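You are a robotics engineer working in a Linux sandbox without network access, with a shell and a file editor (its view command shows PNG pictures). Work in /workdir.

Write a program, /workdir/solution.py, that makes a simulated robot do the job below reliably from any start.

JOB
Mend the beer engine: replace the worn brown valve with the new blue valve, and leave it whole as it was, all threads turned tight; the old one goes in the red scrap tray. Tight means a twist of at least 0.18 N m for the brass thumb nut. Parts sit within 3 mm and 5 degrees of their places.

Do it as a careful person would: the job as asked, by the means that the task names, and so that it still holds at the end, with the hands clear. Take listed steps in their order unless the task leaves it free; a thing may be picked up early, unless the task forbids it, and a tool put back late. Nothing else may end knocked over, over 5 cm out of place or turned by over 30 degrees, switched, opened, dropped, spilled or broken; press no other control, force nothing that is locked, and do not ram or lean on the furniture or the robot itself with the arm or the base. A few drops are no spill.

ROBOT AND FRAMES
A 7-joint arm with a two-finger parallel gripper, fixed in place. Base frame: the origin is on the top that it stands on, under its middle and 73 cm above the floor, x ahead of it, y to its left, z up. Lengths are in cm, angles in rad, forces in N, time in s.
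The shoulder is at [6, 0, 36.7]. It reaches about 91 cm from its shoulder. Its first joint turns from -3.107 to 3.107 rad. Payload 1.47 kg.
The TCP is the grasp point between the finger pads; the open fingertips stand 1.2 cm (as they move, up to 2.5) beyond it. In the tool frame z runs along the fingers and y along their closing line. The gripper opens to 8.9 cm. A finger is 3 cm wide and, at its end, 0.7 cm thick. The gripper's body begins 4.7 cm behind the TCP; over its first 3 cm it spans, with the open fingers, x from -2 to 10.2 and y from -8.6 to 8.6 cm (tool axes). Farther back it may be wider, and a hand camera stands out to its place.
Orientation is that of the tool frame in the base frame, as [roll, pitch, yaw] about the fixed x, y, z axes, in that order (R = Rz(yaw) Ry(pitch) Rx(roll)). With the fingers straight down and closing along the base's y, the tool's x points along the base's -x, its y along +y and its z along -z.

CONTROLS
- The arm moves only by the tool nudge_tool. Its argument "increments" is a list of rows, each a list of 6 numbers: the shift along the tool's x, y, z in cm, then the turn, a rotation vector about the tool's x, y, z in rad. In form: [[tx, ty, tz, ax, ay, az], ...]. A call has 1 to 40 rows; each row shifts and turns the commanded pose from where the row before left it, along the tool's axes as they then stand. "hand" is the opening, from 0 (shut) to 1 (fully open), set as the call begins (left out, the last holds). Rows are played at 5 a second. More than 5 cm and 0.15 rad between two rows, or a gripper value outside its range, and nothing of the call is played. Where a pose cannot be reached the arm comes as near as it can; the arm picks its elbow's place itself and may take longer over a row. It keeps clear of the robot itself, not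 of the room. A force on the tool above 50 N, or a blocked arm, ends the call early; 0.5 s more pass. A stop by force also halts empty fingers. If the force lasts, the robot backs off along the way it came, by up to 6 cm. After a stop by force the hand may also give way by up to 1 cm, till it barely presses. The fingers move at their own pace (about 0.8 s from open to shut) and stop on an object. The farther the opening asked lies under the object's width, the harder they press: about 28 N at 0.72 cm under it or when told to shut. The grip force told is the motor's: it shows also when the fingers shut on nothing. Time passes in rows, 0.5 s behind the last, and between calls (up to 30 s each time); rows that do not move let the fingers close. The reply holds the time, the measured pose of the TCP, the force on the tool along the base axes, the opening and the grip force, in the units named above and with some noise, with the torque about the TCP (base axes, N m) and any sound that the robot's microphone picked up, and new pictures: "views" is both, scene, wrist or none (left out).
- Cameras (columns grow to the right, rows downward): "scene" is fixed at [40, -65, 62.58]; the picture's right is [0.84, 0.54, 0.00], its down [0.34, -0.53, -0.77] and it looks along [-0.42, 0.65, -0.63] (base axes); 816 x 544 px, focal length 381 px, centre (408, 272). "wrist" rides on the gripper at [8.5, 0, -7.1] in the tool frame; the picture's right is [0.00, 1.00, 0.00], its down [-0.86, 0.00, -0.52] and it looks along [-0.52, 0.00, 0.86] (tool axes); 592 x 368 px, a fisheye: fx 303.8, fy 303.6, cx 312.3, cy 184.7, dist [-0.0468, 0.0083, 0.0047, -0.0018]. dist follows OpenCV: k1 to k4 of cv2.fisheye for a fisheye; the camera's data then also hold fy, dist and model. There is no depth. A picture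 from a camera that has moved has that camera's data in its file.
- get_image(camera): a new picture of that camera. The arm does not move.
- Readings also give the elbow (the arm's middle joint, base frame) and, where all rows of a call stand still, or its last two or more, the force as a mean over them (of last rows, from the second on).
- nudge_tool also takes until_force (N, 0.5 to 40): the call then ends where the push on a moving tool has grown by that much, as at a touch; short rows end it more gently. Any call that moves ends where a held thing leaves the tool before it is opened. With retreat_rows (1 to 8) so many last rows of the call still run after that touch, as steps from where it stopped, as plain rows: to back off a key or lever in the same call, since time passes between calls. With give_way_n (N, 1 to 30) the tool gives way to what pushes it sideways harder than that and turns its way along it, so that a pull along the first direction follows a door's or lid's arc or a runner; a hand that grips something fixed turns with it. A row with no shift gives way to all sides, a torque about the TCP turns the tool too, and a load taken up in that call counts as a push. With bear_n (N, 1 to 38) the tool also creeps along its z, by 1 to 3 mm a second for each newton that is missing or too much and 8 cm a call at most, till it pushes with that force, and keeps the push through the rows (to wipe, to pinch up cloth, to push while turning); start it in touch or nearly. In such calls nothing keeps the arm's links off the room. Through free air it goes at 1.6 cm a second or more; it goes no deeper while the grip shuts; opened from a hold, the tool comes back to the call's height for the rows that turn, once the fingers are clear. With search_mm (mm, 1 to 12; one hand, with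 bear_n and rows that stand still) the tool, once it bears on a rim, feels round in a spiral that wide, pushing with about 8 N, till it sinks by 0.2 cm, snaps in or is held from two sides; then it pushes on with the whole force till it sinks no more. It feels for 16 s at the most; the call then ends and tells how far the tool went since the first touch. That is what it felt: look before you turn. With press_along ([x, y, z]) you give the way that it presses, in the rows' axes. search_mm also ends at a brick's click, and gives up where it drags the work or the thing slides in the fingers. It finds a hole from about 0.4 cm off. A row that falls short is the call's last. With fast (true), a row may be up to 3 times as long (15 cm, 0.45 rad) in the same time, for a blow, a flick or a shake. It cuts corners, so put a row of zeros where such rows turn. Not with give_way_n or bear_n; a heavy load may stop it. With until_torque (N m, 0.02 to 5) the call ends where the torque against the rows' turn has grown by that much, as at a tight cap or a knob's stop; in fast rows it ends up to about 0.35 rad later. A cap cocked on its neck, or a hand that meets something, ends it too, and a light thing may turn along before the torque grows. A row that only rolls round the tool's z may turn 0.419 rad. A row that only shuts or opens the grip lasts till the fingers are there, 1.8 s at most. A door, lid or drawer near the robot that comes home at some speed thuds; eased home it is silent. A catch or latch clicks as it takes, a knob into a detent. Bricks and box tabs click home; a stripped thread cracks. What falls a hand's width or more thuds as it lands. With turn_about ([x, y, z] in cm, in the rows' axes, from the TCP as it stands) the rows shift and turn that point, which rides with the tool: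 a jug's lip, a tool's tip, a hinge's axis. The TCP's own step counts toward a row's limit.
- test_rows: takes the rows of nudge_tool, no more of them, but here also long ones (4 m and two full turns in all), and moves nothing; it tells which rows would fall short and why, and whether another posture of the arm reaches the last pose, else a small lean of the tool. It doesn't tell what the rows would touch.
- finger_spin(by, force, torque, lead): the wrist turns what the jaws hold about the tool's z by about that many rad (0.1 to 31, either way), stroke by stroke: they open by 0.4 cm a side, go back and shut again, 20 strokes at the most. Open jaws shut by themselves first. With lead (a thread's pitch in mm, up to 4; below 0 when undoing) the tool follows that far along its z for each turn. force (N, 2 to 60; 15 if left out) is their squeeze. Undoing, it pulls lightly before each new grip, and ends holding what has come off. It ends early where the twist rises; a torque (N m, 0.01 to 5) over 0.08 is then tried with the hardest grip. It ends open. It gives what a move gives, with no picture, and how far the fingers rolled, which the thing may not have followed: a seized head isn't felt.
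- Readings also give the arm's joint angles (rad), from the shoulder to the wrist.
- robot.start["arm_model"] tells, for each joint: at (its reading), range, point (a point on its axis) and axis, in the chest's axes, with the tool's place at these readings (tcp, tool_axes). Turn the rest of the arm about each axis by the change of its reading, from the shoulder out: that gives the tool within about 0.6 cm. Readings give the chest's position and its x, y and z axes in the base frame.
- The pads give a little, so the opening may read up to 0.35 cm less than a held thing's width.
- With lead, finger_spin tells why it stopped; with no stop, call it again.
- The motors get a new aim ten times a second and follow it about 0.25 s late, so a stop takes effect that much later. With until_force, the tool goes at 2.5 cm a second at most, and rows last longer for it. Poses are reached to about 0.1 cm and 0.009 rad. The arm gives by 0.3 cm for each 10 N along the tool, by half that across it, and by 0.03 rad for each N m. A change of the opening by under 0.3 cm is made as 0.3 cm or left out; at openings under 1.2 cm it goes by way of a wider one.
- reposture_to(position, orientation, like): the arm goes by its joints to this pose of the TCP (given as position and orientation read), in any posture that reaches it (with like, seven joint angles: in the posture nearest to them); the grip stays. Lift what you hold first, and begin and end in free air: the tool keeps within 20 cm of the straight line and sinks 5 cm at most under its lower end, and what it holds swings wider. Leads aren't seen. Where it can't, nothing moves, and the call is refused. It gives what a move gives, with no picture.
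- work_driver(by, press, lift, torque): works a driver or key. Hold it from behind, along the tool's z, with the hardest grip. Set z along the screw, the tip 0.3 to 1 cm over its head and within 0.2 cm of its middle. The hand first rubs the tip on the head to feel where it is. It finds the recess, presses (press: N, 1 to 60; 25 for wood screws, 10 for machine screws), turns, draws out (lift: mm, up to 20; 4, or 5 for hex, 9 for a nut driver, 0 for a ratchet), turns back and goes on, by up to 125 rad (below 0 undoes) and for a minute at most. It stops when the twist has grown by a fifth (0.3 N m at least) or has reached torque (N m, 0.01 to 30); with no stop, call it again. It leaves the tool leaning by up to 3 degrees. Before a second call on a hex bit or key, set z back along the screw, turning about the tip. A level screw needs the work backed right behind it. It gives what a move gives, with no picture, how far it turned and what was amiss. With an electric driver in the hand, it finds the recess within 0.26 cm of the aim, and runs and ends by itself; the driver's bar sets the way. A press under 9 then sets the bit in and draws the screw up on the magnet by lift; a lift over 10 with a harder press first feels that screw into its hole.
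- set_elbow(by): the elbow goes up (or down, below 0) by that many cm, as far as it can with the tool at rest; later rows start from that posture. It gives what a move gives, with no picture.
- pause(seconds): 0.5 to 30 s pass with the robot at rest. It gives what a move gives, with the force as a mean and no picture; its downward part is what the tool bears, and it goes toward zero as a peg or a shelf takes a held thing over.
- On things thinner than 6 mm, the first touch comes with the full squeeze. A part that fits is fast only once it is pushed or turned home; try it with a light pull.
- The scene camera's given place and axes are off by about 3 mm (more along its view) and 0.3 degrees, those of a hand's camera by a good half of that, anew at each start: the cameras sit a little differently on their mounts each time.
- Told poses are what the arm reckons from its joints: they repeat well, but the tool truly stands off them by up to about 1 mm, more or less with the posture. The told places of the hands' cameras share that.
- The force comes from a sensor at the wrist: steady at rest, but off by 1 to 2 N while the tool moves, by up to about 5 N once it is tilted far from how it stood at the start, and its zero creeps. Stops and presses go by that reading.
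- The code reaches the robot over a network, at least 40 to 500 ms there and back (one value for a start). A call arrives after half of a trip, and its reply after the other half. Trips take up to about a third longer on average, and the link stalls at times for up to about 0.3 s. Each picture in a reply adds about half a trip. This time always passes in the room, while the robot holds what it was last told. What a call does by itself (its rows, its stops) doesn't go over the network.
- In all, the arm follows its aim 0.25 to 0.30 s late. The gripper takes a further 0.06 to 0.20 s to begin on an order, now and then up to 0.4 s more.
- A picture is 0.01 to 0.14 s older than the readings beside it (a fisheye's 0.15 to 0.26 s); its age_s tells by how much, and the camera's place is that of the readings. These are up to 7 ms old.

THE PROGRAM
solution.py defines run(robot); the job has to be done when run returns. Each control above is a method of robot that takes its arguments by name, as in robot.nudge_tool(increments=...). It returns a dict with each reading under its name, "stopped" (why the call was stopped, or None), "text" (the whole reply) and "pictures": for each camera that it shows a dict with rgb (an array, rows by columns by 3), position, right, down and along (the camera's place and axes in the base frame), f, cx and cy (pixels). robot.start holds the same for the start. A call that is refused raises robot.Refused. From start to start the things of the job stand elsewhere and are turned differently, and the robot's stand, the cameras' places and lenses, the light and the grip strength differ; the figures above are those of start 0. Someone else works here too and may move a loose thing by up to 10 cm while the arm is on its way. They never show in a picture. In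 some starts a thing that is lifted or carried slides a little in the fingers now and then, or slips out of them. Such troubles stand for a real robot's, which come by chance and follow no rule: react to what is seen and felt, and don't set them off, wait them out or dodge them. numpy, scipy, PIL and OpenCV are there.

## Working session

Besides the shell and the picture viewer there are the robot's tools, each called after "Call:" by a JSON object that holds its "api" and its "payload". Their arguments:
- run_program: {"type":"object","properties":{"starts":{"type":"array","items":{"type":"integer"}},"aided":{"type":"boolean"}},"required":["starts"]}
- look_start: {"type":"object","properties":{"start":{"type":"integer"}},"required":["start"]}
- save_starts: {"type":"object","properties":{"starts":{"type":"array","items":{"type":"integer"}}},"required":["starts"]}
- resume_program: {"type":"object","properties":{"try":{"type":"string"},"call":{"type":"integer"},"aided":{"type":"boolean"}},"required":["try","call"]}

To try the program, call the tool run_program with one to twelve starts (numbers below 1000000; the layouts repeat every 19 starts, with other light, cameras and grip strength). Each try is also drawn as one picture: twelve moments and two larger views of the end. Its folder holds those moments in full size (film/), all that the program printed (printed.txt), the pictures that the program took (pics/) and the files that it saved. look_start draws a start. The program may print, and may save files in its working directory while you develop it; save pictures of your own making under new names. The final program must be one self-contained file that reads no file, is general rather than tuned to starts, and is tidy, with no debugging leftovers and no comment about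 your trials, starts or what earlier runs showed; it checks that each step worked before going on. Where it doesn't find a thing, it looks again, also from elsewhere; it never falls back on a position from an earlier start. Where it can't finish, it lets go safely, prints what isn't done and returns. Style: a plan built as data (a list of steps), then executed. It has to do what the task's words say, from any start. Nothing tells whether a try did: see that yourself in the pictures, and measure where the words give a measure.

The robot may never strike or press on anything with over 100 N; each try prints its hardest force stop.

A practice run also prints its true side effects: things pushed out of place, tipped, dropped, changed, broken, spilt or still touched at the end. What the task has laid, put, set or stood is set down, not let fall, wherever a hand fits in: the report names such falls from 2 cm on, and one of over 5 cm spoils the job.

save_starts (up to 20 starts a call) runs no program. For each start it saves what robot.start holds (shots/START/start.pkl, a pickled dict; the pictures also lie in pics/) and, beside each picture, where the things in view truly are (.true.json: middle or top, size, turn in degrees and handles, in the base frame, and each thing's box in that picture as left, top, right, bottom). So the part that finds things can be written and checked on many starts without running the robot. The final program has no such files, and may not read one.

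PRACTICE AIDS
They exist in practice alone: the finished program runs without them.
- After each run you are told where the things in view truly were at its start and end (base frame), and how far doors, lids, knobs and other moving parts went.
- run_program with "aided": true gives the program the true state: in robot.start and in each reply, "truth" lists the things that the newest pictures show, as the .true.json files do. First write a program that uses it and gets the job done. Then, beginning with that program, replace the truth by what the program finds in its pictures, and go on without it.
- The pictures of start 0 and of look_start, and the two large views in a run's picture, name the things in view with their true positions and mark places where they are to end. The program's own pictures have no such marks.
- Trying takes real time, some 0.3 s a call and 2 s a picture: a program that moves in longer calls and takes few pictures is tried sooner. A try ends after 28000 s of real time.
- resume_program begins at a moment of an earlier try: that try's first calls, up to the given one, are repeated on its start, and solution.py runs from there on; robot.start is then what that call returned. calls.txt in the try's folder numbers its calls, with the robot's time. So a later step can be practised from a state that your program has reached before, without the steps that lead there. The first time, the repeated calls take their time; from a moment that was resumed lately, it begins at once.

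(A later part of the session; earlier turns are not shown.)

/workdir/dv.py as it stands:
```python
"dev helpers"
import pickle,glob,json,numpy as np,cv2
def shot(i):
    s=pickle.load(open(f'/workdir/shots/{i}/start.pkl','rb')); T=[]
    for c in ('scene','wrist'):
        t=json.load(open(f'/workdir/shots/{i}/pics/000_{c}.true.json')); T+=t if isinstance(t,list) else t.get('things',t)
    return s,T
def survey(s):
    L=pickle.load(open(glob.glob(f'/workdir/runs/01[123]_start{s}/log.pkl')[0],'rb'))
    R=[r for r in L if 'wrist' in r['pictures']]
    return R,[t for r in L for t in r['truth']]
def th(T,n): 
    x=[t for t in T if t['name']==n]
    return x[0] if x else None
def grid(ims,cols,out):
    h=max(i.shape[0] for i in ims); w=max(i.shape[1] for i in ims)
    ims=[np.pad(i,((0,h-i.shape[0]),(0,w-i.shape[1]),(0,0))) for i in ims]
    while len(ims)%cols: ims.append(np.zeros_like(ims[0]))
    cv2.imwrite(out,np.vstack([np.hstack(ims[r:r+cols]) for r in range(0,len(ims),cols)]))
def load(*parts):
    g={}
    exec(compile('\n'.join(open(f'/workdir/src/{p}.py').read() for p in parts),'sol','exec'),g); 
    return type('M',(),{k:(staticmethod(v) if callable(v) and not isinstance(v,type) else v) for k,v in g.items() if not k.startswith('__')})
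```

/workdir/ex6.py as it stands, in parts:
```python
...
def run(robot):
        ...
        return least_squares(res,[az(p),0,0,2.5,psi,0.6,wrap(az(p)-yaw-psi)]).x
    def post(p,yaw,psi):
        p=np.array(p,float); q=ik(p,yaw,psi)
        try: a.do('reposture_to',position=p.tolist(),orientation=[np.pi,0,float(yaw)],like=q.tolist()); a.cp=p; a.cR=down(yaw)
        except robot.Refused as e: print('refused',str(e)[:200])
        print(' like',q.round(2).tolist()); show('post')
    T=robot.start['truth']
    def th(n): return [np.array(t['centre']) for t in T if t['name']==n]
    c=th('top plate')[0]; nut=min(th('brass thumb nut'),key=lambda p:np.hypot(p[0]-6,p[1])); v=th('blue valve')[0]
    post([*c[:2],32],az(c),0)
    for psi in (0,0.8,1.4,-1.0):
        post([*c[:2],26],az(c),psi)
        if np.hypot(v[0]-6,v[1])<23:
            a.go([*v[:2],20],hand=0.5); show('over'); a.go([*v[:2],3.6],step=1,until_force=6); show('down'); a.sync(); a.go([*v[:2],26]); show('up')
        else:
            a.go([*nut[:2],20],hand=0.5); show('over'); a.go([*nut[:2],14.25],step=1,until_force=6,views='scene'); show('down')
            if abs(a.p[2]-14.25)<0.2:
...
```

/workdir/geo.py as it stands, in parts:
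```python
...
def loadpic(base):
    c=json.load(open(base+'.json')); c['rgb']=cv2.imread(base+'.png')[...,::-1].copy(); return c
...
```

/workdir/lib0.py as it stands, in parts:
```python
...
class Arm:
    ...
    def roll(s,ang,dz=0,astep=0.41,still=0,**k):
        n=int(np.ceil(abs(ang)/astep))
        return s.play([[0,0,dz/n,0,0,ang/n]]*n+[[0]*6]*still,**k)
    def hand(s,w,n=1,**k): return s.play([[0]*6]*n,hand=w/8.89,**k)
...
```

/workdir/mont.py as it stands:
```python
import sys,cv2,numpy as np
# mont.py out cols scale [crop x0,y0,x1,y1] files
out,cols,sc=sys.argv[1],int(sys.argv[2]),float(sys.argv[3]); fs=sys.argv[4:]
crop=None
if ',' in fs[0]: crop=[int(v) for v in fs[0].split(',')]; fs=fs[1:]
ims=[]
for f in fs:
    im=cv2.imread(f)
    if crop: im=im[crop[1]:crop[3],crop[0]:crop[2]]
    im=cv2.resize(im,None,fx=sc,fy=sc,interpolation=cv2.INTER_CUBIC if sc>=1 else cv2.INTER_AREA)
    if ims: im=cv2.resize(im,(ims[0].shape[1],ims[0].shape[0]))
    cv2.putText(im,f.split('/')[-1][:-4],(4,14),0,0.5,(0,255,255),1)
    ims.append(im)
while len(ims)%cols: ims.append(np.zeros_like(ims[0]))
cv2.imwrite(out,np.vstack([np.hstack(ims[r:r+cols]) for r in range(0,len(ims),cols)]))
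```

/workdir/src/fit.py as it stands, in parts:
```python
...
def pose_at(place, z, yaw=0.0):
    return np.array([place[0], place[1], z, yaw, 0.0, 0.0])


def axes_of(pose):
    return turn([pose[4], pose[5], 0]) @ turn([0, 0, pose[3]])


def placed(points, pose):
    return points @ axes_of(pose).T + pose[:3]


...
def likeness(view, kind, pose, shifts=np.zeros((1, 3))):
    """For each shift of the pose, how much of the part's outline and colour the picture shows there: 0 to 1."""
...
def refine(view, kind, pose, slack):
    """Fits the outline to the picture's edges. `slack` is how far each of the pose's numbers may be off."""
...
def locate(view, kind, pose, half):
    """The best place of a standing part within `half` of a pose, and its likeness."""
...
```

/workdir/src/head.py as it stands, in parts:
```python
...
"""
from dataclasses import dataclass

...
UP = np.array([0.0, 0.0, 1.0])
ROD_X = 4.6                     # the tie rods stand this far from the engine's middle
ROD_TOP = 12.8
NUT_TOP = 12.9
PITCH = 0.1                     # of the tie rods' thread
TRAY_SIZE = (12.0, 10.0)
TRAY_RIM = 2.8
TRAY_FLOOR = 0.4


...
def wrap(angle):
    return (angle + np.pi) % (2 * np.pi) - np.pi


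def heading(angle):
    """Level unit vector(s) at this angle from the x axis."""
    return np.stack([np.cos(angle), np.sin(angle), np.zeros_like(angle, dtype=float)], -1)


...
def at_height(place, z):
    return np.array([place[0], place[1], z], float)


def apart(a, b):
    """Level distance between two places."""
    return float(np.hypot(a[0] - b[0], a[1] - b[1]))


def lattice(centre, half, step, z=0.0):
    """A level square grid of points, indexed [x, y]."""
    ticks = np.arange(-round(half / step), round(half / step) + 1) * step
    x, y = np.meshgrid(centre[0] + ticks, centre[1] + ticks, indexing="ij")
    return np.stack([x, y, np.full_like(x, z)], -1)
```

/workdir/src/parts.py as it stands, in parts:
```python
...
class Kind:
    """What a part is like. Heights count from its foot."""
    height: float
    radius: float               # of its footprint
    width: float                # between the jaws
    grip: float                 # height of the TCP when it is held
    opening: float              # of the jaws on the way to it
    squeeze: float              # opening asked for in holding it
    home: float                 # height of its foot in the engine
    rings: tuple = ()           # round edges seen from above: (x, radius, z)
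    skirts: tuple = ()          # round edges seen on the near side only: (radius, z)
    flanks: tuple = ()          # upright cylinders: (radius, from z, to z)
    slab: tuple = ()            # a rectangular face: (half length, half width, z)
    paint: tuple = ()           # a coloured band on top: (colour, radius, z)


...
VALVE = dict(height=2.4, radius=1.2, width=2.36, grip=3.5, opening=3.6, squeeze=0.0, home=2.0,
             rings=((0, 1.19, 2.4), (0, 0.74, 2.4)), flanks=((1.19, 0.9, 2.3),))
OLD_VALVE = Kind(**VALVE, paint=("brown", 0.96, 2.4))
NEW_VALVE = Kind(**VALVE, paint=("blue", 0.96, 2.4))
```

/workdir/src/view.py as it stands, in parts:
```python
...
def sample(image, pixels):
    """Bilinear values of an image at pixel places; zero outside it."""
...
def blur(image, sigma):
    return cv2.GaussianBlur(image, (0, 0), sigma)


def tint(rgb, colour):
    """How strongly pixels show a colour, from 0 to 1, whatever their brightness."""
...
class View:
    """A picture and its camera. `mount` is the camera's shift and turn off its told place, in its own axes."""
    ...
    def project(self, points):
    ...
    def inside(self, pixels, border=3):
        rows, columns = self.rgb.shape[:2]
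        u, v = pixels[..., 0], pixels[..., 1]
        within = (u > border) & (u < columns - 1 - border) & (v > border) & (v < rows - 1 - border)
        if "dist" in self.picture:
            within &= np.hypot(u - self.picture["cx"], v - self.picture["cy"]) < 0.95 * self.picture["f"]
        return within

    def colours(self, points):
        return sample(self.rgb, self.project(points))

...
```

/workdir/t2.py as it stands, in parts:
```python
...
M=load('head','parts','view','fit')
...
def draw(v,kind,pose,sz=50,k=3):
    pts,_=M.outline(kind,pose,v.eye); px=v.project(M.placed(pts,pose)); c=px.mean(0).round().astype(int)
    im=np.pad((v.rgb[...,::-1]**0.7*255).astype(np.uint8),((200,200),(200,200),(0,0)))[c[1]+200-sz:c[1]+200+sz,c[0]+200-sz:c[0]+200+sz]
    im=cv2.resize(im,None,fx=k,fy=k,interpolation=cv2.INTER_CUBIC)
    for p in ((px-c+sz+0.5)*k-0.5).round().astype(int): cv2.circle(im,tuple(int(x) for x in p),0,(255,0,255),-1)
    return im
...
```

```bash
cd /workdir && head -n 16 runs/017_start5/printed.txt | cut -c1-220 | sed 's/joints allow a turn about the tool.s z of//'; python3 mont.py tmp/m1.png 2 0.8 $(ls runs/017_start5/pics/*scene.png | head -n 4)
```

```text
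 like [0.23, -0.82, 0.0, 2.72, 0.0, 1.24, 0.0]
post [29.93, 5.69, 32.01] q [0.22, -0.82, 0.01, 2.72, 0.01, 1.24, -0.01] el [-11.0, -4.0, 60.0] 4s  []
 like [0.23, -0.76, 0.0, 2.87, -0.0, 1.03, 0.0]
post [30.05, 5.7, 25.98] q [0.22, -0.75, 0.01, 2.87, 0.01, 1.03, -0.01] el [-10.0, -3.0, 62.0] 5s  []
over [25.42, 5.71, 20.01] q [0.26, -0.89, 0.04, 3.11, 0.04, 0.92, 0.03] el [-13.0, -5.0, 59.0] 6s  [": [2.618, -4.014]"]
down [25.39, 5.66, 14.26] q [1.08, -1.04, -1.21, 3.09, -1.18, 1.06, 0.79] el [-1.0, -24.0, 53.0] 10s  [": [2.618, -3.84]"]
roll+ [25.39, 5.7, 14.25] q [0.96, -0.84, -1.04, 3.11, -1.02, 0.86, 2.2] el [-2.0, -19.0, 58.0] 12s  [": [1.222, -5.411]"]
roll- [25.44, 5.64, 14.23] q [1.19, -1.35, -1.37, 3.06, -1.35, 1.36, -2.02] el [0.0, -28.0, 44.0] 15s  [": [5.585, -1.047]"]
back [25.37, 5.66, 14.23] q [1.1, -1.04, -1.22, 3.08, -1.18, 1.06, 0.8] el [-1.0, -24.0, 53.0] 17s  [": [2.618, -3.84]"]
up [25.37, 5.72, 25.97] q [1.12, -1.31, -0.74, 2.92, -0.71, 1.48, 0.74] el [-3.0, -26.0, 48.0] 19s  [": [3.316, -4.189]"]
refused it found no way there; nothing moved
 like [-0.75, -1.16, 0.88, 2.8, 0.8, 1.39, -0.71]
post [25.37, 5.72, 25.97] q [1.12, -1.31, -0.74, 2.92, -0.71, 1.48, 0.74] el [-3.0, -26.0, 48.0] 19s  [": [3.316, -4.189]"]
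over [25.38, 5.68, 20.03] q [1.06, -1.24, -0.94, 3.03, -0.91, 1.31, 0.74] el [-3.0, -25.0, 49.0] 20s  [": [3.316, -4.014]"]
down [25.39, 5.7, 14.24] q [1.09, -1.03, -1.21, 3.08, -1.18, 1.05, 0.79] el [-1.0, -24.0, 53.0] 24s  [": [2.618, -3.84]"]
roll+ [25.36, 5.72, 14.25] q [0.96, -0.84, -1.04, 3.1, -1.02, 0.87, 2.2] el [-2.0, -19.0, 58.0] 25s  [": [1.222, -5.411]"]
```

View /workdir/tmp/m1.png

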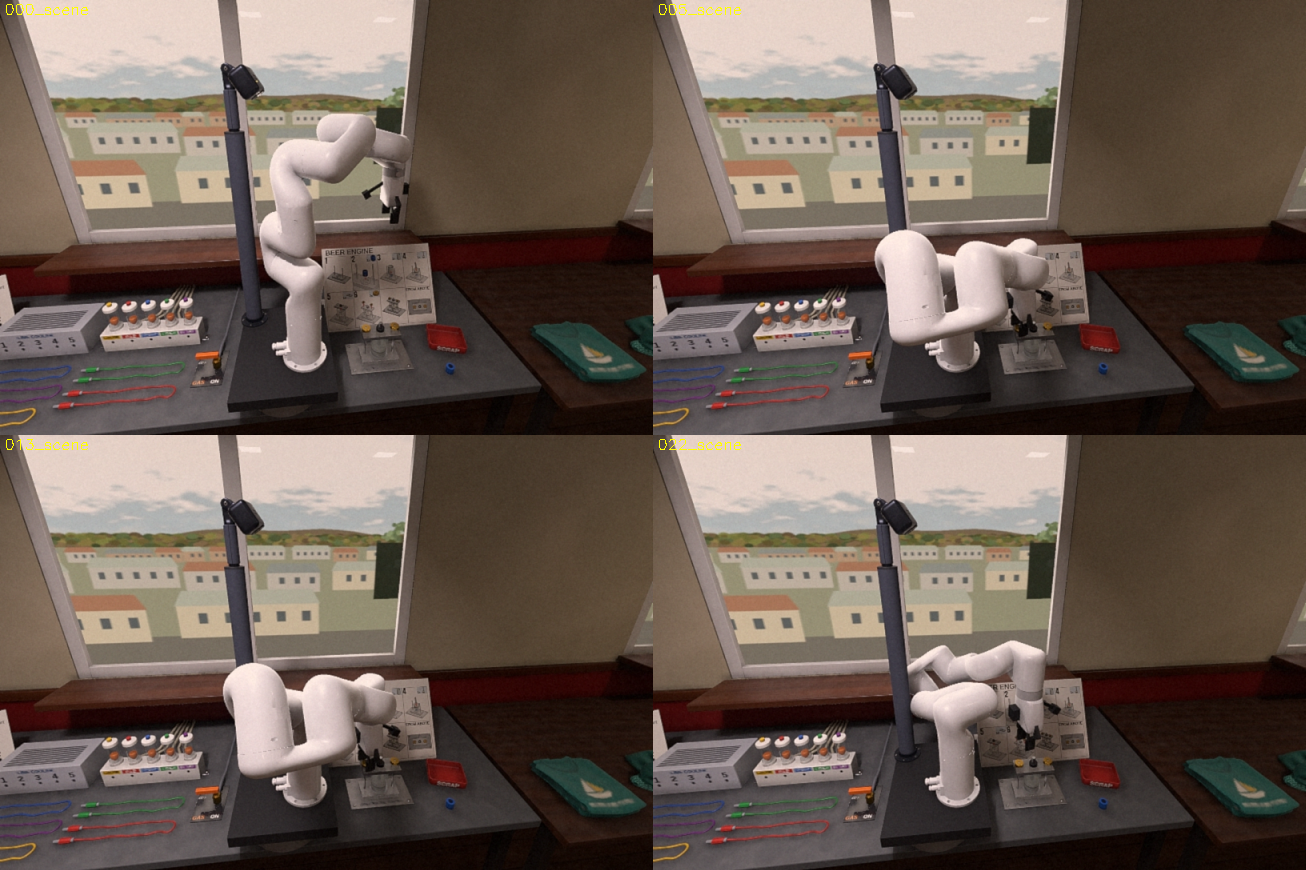

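```bash
cd /workdir
cat > t4.py <<'E'
from dv import *
from geo import loadpic
from t2 import draw,M
mount=np.r_[0.06,0.1,0.36,np.radians([-0.21,0.04,0.09])]
def V(n): return M.View(loadpic(glob.glob(f'runs/00[89]_start4/pics/{n}_wrist.png')[0][:-4]),mount)
ims=[]
for n,k,xy,z,sz in ((163,'PLATE',(36,-7),0,130),(155,'PLATE',(35,5.7),10.2,130),(165,'PISTON',(35,5.7),2.9,80),(180,'PISTON',(25,-5),0,80),(169,'PISTON',(35,5.7),2.9,130),(175,'PISTON',None,None,130),(182,'BARREL',(35,5.7),2.2,80),(186,'BARREL',(35,5.7),2.2,130),(196,'BARREL',(60,-3),0,100),(199,'OLD_VALVE',(35,5.7),2.0,40),(215,'NEW_VALVE',(51.3,1.7),0,50),(150,'NUT',(51.8,-5.9),0,40)):
    v=V(n); kind=getattr(M,k)
    if xy is None:
        tcp=v.eye-8.5*np.array([1,0,0])-7.1*M.UP; p=M.pose_at(tcp,tcp[2]-11.9)
        p=M.refine(v,kind,p,[.3,.3,.3,0,.02,.02]); q=M.likeness(v,kind,p)[0]
    else: p,q=M.locate(v,kind,M.pose_at(xy,z),1.5)
    p2=M.refine(v,kind,p,[.3,.3,.3,.1 if kind.slab else 0,0,0])
    print(n,k,p,'%.2f'%q,'free z',(p2-p)[:3])
    im=draw(v,kind,p,sz,4); ims.append(cv2.resize(im,(400,400),interpolation=cv2.INTER_AREA) if 0 else cv2.resize(draw(v,kind,p,sz,200/sz),(400,400)))
grid(ims,4,'tmp/a.png')
E
sed -i 's/cv2.circle(im,tuple(int(x) for x in p),0,(255,0,255),-1)/cv2.circle(im,tuple(int(x) for x in p),1,(255,0,255),-1)/' t2.py; python3 t4.py
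```

```text
163 PLATE [35.98 -7.07  0.   -0.    0.    0.  ] 0.94 free z [0.   0.   0.01]
155 PLATE [35.07  5.63 10.2  -0.    0.    0.  ] 0.65 free z [ 0. -0.  0.]
165 PISTON [34.97  5.88  2.9   0.    0.    0.  ] 0.73 free z [ 0.02 -0.    0.05]
180 PISTON [24.93 -5.06  0.    0.    0.    0.  ] 0.79 free z [0.07 0.01 0.22]
169 PISTON [35.    5.67  2.9   0.    0.    0.  ] 0.67 free z [-0. -0. -0.]
175 PISTON [34.89  5.63 12.11  0.    0.   -0.01] 0.46 free z [0.01 0.   0.02]
182 BARREL [35.13  5.61  2.2   0.    0.    0.  ] 0.75 free z [-0.02  0.01 -0.04]
186 BARREL [35.12  5.66  2.2   0.    0.    0.  ] 0.67 free z [0.04 0.   0.04]
196 BARREL [60.2  -3.16  0.    0.    0.    0.  ] 0.90 free z [-0.02  0.   -0.06]
199 OLD_VALVE [35.25  5.64  2.    0.    0.    0.  ] 0.88 free z [-0.06  0.02 -0.13]
215 NEW_VALVE [51.1   2.38  0.    0.    0.    0.  ] 0.81 free z [-0.13  0.   -0.16]
150 NUT [52.05 -5.98  0.    0.    0.    0.  ] 0.95 free z [-0.19 -0.04 -0.3 ]
```

View /workdir/tmp/a.png

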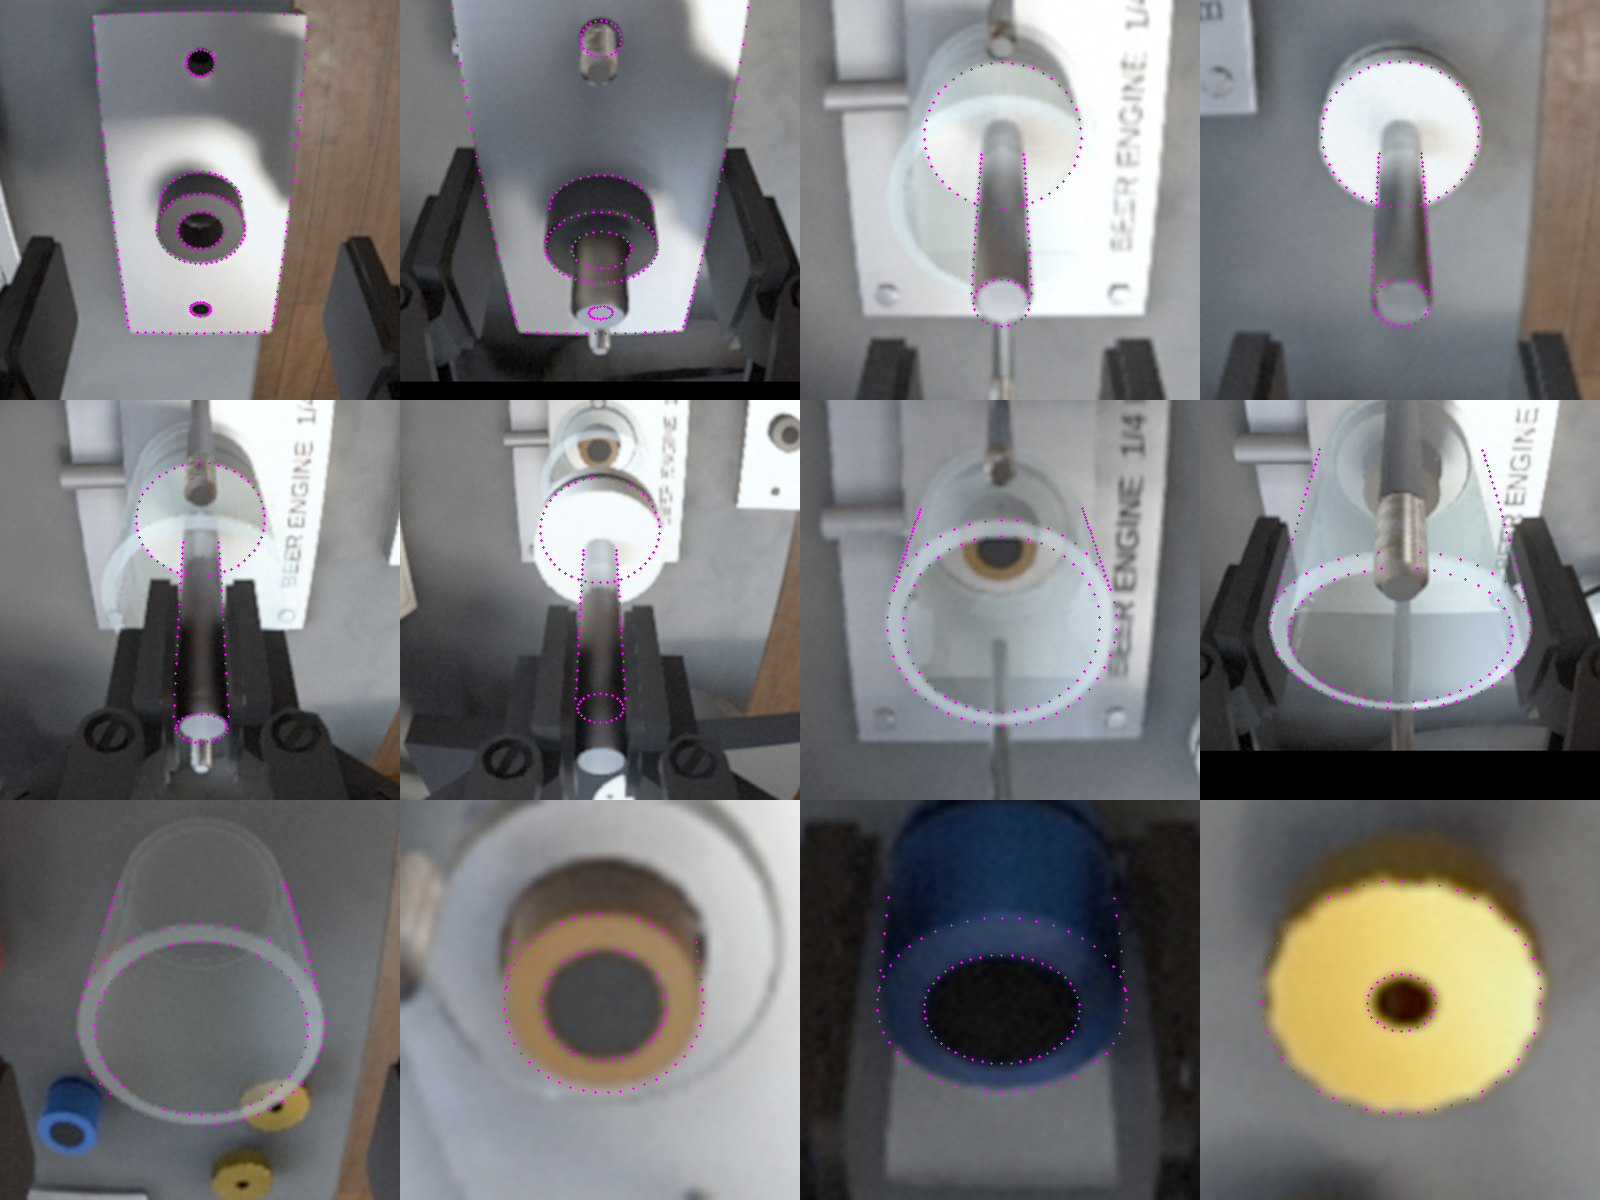

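```bash
cd /workdir && python3 - <<'E'
import re
p=open('src/parts.py').read()
p=p.replace('NEW_VALVE = Kind(**VALVE, paint=("blue", 0.96, 2.4))\n','''NEW_VALVE = Kind(**VALVE, paint=("blue", 0.96, 2.4))
TRAY = Kind(2.8, 5.0, slab=(6.0, 5.0, 2.8), paint=("red", 3.0, 1.5))
TRAY_FLOOR = 0.4


@dataclass
class Thing:
    """A loose thing and where it was last known to stand; `pose` is None while it is in the hand."""
    name: str
    kind: Kind
    pose: np.ndarray = None
''')
p=p.replace("width: float                # between","width: float = 0.0          # between").replace("grip: float                 #","grip: float = 0.0           #").replace("opening: float              #","opening: float = 0.0        #").replace("squeeze: float              #","squeeze: float = 0.0        #").replace("home: float                 #","home: float = 0.0           #")
open('src/parts.py','w').write(p)
h=open('src/head.py').read()
h=h.replace('TRAY_SIZE = (12.0, 10.0)\nTRAY_RIM = 2.8\nTRAY_FLOOR = 0.4\n','LEAFLET_WIDTH = 42.0\nLEAFLET_LEAN = 0.4              # it leans back by at least this much\nSHOULDER = np.array([6.0, 0.0, 0.0])\nSTAND = (-20.0, 14.0, 13.5, 10.0)   # the robot\'s own stand: least x, greatest x, half width, top\n')
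open('src/head.py','w').write(h)
E
cat >> src/fit.py <<'E'

def locate_turned(view, kind, pose, half):
    """Like `locate`, for a part that may also have been turned."""
    if not kind.slab:
        return locate(view, kind, pose, half)
    if kind.rings:
        pose = locate(view, replace(kind, slab=(), rings=kind.rings[:2]), pose, half)[0]
        half = 0.3
    turned = [pose + [0, 0, 0, yaw, 0, 0] for yaw in np.arange(-np.pi / 2, np.pi / 2, np.pi / 36)]
    shifts = lattice([0, 0], half, max(half / 8, 0.15)).reshape(-1, 3)
    return locate(view, kind, max(turned, key=lambda each: likeness(view, kind, each, shifts).max()), half)


def sightings(view, kind, centre, half):
    """Where the picture shows a standing thing of a coloured kind: (pose, likeness) for each patch of its colour."""
    colour, _, z = kind.paint
    step = kind.radius / 5
    points = lattice(centre, half, step, z)
    shown = blur(tint(view.colours(points), colour), 3.0)
    peaks = np.argwhere((shown == ndimage.maximum_filter(shown, 11)) & (shown > 0.2))
    peaks = sorted(map(tuple, peaks), key=lambda cell: -shown[cell])[:6]
    return [locate_turned(view, kind, pose_at(points[cell], 0), max(kind.radius * 0.7, 2.0)) for cell in peaks]

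E
sed -i 's/from dataclasses import dataclass/from dataclasses import dataclass, replace/' src/head.py
cat > src/bench.py <<'E'

# ---------------------------------------------------------------- the bench

def box_points(x0, x1, y0, y1, z, step=0.8):
    """Points over a level rectangle."""
    x, y = np.meshgrid(*(np.linspace(a, b, int((b - a) / step) + 2) for a, b in ((x0, x1), (y0, y1))))
    return np.stack([x.ravel(), y.ravel(), np.full(x.size, z)], 1)


def disc_points(radius, z):
    rim = radius * heading(np.linspace(0, 2 * np.pi, int(radius * 8) + 4, endpoint=False))
    return np.concatenate([rim, rim / 2]) + z * UP


def top_points(kind):
    """Points over the top of a thing, in its own axes."""
    if kind is TRAY:
        x, y, z = kind.slab
        points = box_points(-x, x, -y, y, z, 0.4)
        return points[(np.abs(points[:, 0]) > x - 0.5) | (np.abs(points[:, 1]) > y - 0.5)]
    points = [disc_points(radius, z) + [x, 0, 0] for x, radius, z in kind.rings]
    if kind.slab:
        x, y, z = kind.slab
        points.append(box_points(-x, x, -y, y, z))
    return np.concatenate(points)


class Bench:
    """The engine's fixed frame, the leaflet and the bare bench round them, from a set of views."""
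    CELL = 0.33
    HALF = 45.0

    def __init__(self, frame, views):
        self.frame = frame
        self.cells = lattice([0, 0], self.HALF, self.CELL)
        points = placed(self.cells, frame)
        logs = [np.log(blur(view.colours(points), 1.2) + 0.02) for view in views]
        open_views = [self._in_sight(view, points) for view in views]
        self.leaflet = self._find_leaflet(logs, open_views)
        self.bare = self._find_bare(logs, open_views, points)
        self.fixtures = np.concatenate([placed(self._engine_points(), frame), placed(self._leaflet_points(), frame),
                                        box_points(STAND[0], STAND[1], -STAND[2], STAND[2], STAND[3], 1.2)])

    def _in_sight(self, view, points):
        """Which cells a view shows that neither the engine nor the fingers hide."""
        hidden = np.zeros(view.rgb.shape[:2], np.uint8)
        hidden[int(view.picture["cy"] + 0.12 * view.picture["f"]):] = 1
        for x, y, z in ((10.3, 6.3, 0.5), (6.5, 3.3, NUT_TOP), (1.0, 1.0, 14.7)):
            block = np.concatenate([box_points(-x, x, -y, y, level, 2.0) for level in (0, z)])
            hull = cv2.convexHull(view.project(placed(block, self.frame)).round().astype(np.int32))
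            cv2.fillConvexPoly(hidden, hull, 1)
        pixels = view.project(points)
        return view.inside(pixels, 8) & (sample(hidden, pixels) == 0)

    def _find_leaflet(self, logs, open_views):
        """The leaflet's foot, where the bench gives way to something pale: (side, middle x, y at x = 0, slope)."""
        steps, counts = 0, 0
        for log, seen in zip(logs, open_views):
            both = np.roll(seen, 3, 1) & np.roll(seen, -3, 1)
            steps = steps + both * np.clip(np.roll(log[..., 2], -3, 1) - np.roll(log[..., 2], 3, 1), -0.5, 0.5)
            counts = counts + both
        steps, x = steps / np.maximum(counts, 1), self.cells[:, 0, 0]
        best, leaflet = 0.08, None
        for side in (1, -1):
            for slope in np.arange(-0.3, 0.301, 0.02):
                for y in np.arange(7.0, 22.0, self.CELL):
                    columns = np.round((side * y + slope * x - x[0]) / self.CELL).astype(int)
                    along = ndimage.uniform_filter1d(side * steps[np.arange(len(x)), columns],
                                                     int(LEAFLET_WIDTH / self.CELL), mode="constant")
                    if along.max() > best:
                        best, leaflet = along.max(), (side, x[along.argmax()], side * y, slope)
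        return leaflet

    def behind_leaflet(self, local):
        """Whether places in the engine's frame lie on or behind the leaflet."""
        if self.leaflet is None:
            return np.zeros(local.shape[:-1], bool)
        side, middle, y, slope = self.leaflet
        return ((side * (local[..., 1] - y - slope * local[..., 0]) > -0.5)
                & (np.abs(local[..., 0] - middle) < LEAFLET_WIDTH / 2 + 2))

    def _find_bare(self, logs, open_views, points):
        """Cells that some view shows as plain and of the bench's own colour."""
        beyond = np.maximum(np.abs(self.cells[..., 0]) - 10, np.abs(self.cells[..., 1]) - 6)
        near, bare = (beyond > 0.7) & (beyond < 5) & ~self.behind_leaflet(self.cells), False
        hues = [log - log.mean(-1, keepdims=True) for log in logs]
        own = np.median(np.concatenate([hue[near & seen] for hue, seen in zip(hues, open_views)]), 0)
        for log, hue, seen in zip(logs, hues, open_views):
            rough = np.hypot(*np.gradient(log.mean(-1), self.CELL))
            bare = bare | (seen & (np.linalg.norm(hue - own, axis=-1) < 0.17) & (rough < 0.25))
        on_stand = (points[..., 0] < STAND[1] + 2) & (np.abs(points[..., 1]) < STAND[2] + 2)
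        bare &= (beyond > 0.3) & ~self.behind_leaflet(self.cells) & ~on_stand
        patches, _ = ndimage.label(ndimage.binary_opening(bare, iterations=2))
        return np.isin(patches, np.unique(patches[near])) & (patches > 0)

    @staticmethod
    def _engine_points():
        return np.concatenate([box_points(-10, 10, -6, 6, 0.6), box_points(-6, 6, -3.1, 3.1, 2.2),
                               box_points(-0.6, 0.6, -7.2, 7.2, 2.0), disc_points(2.3, 2.9),
                               *(disc_points(0.3, ROD_TOP) + [side * ROD_X, 0, 0] for side in (1, -1))])

    def _leaflet_points(self):
        if self.leaflet is None:
            return np.zeros((0, 3))
        side, middle, y, slope = self.leaflet
        x, back, _ = box_points(middle - LEAFLET_WIDTH / 2 - 1, middle + LEAFLET_WIDTH / 2 + 1, 0, 11, 0).T
        return np.stack([x, y + slope * x + side * back, back / np.tan(LEAFLET_LEAN) + 0.3], 1)

    def local(self, points):
        return (points - at_height(self.frame, 0)) @ axes_of(self.frame)

    def cell_values(self, table, points):
        cells = (self.local(points)[..., :2] - self.cells[0, 0, :2]) / self.CELL
        return sample(table.astype(np.float32), cells[..., ::-1])

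E
cat > t5.py <<'E'
from dv import *
import time
M=load('head','parts','view','fit','bench')
np.set_printoptions(precision=2,suppress=True,linewidth=200)
ims=[]
for s in range(19):
    R,T=survey(s); t=th(T,'top plate'); fr=M.pose_at(t['centre'],0,np.radians(t['yaw']))
    V=[M.View(r['pictures']['wrist']) for r in R[1:6]]
    t0=time.time(); B=M.Bench(fr,V); t1=time.time()
    o=''
    for kind,n in ((M.NEW_VALVE,'blue valve'),(M.TRAY,'red scrap tray')):
        tr=th(T,n); S=[x for v in V for x in M.sightings(v,kind,fr,45)]
        good=[q for p,q in S if M.apart(p,tr['centre'])<1.0]; bad=[q for p,q in S if M.apart(p,tr['centre'])>=1.0 and not B.behind_leaflet(B.local(p[:3]))]
        p,q=max(S,key=lambda x:x[1])
        o+=' | %d good %.2f bad %.2f err %.2f'%(len(good),max(good+[0]),max(bad+[0]),M.apart(p,tr['centre']))
    o+=' yaw %.0f'%np.degrees(M.wrap(2*(p[3]-np.radians(tr['yaw'])))/2)
    print(s,np.array(B.leaflet),'%.1fs %.1fs'%(t1-t0,time.time()-t1),o)
    v=M.View(R[0]['pictures']['wrist']); im=(v.colours(M.placed(B.cells,fr))[...,::-1]**0.8*255).astype(np.uint8)
    im[B.bare,1]=im[B.bare,1]//2+127
    im=np.ascontiguousarray(np.rot90(im)[60:210]); im=cv2.resize(im,None,fx=1.45,fy=1.45); cv2.putText(im,str(s),(2,12),0,0.45,(0,255,255)); ims.append(im)
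grid(ims,4,'tmp/a.png')
E
python3 t5.py
```

```text
0 [ 1.    4.95 14.26  0.  ] 0.1s 0.8s  | 4 good 0.93 bad 0.00 err 0.43 | 3 good 0.85 bad 0.38 err 0.11 yaw 0
1 [ 1.    3.96 12.61  0.1 ] 0.1s 0.6s  | 4 good 0.93 bad 0.00 err 0.19 | 3 good 0.86 bad 0.30 err 0.16 yaw -0
2 [ 1.   -7.59 14.59  0.04] 0.1s 0.8s  | 5 good 0.96 bad 0.00 err 0.20 | 3 good 0.78 bad 0.43 err 0.16 yaw 0
3 [ 1.   -4.62 12.61  0.06] 0.1s 1.2s  | 5 good 0.95 bad 0.00 err 0.18 | 5 good 0.83 bad 0.32 err 0.11 yaw -1
4 [ 1.   -7.26 16.24 -0.06] 0.1s 0.5s  | 3 good 0.95 bad 0.00 err 0.59 | 2 good 0.81 bad 0.51 err 0.76 yaw 0
5 [ 1.    4.95 12.61 -0.02] 0.1s 1.0s  | 3 good 0.91 bad 0.00 err 0.32 | 3 good 0.74 bad 0.48 err 0.33 yaw 0
6 [ 1.   -7.92  9.97 -0.14] 0.1s 0.6s  | 3 good 0.94 bad 0.00 err 0.27 | 2 good 0.79 bad 0.55 err 0.56 yaw 1
7 [ 1.    7.59  8.65 -0.04] 0.1s 1.1s  | 4 good 0.94 bad 0.00 err 0.17 | 3 good 0.82 bad 0.49 err 0.30 yaw 0
8 [ 1.    1.98 12.61 -0.04] 0.1s 0.6s  | 3 good 0.95 bad 0.00 err 0.18 | 2 good 0.78 bad 0.55 err 0.34 yaw -1
9 [ 1.    4.62 14.92 -0.14] 0.1s 0.6s  | 3 good 0.94 bad 0.00 err 0.30 | 3 good 0.81 bad 0.36 err 0.44 yaw 0
10 [ 1.   -2.64 13.93 -0.04] 0.1s 1.4s  | 5 good 0.94 bad 0.00 err 0.01 | 5 good 0.88 bad 0.42 err 0.10 yaw -1
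11 [ 1.    2.64 13.93 -0.06] 0.1s 0.8s  | 3 good 0.89 bad 0.00 err 0.14 | 3 good 0.75 bad 0.47 err 0.17 yaw 1
12 [ 1.    0.   12.28 -0.08] 0.1s 1.4s  | 4 good 0.96 bad 0.00 err 0.15 | 5 good 0.85 bad 0.44 err 0.28 yaw 0
13 [ 1.   -3.96 13.27  0.  ] 0.1s 0.6s  | 4 good 0.94 bad 0.00 err 0.36 | 3 good 0.81 bad 0.55 err 0.52 yaw 1
14 [ 1.   -0.33 14.26  0.06] 0.1s 0.6s  | 4 good 0.96 bad 0.00 err 0.42 | 2 good 0.84 bad 0.53 err 0.74 yaw -0
15 [ 1.   -2.64 14.92  0.08] 0.1s 1.0s  | 4 good 0.95 bad 0.00 err 0.14 | 3 good 0.85 bad 0.48 err 0.24 yaw 0
16 [ 1.   -1.32 11.95  0.02] 0.1s 0.8s  | 4 good 0.96 bad 0.00 err 0.31 | 3 good 0.85 bad 0.42 err 0.40 yaw -0
17 [ 1.   -1.98 12.28 -0.02] 0.1s 0.7s  | 3 good 0.93 bad 0.00 err 0.36 | 3 good 0.75 bad 0.48 err 0.33 yaw 0
18 [ 1.   -7.26 14.92  0.02] 0.1s 0.7s  | 3 good 0.92 bad 0.00 err 0.42 | 3 good 0.81 bad 0.32 err 0.25 yaw -0
```

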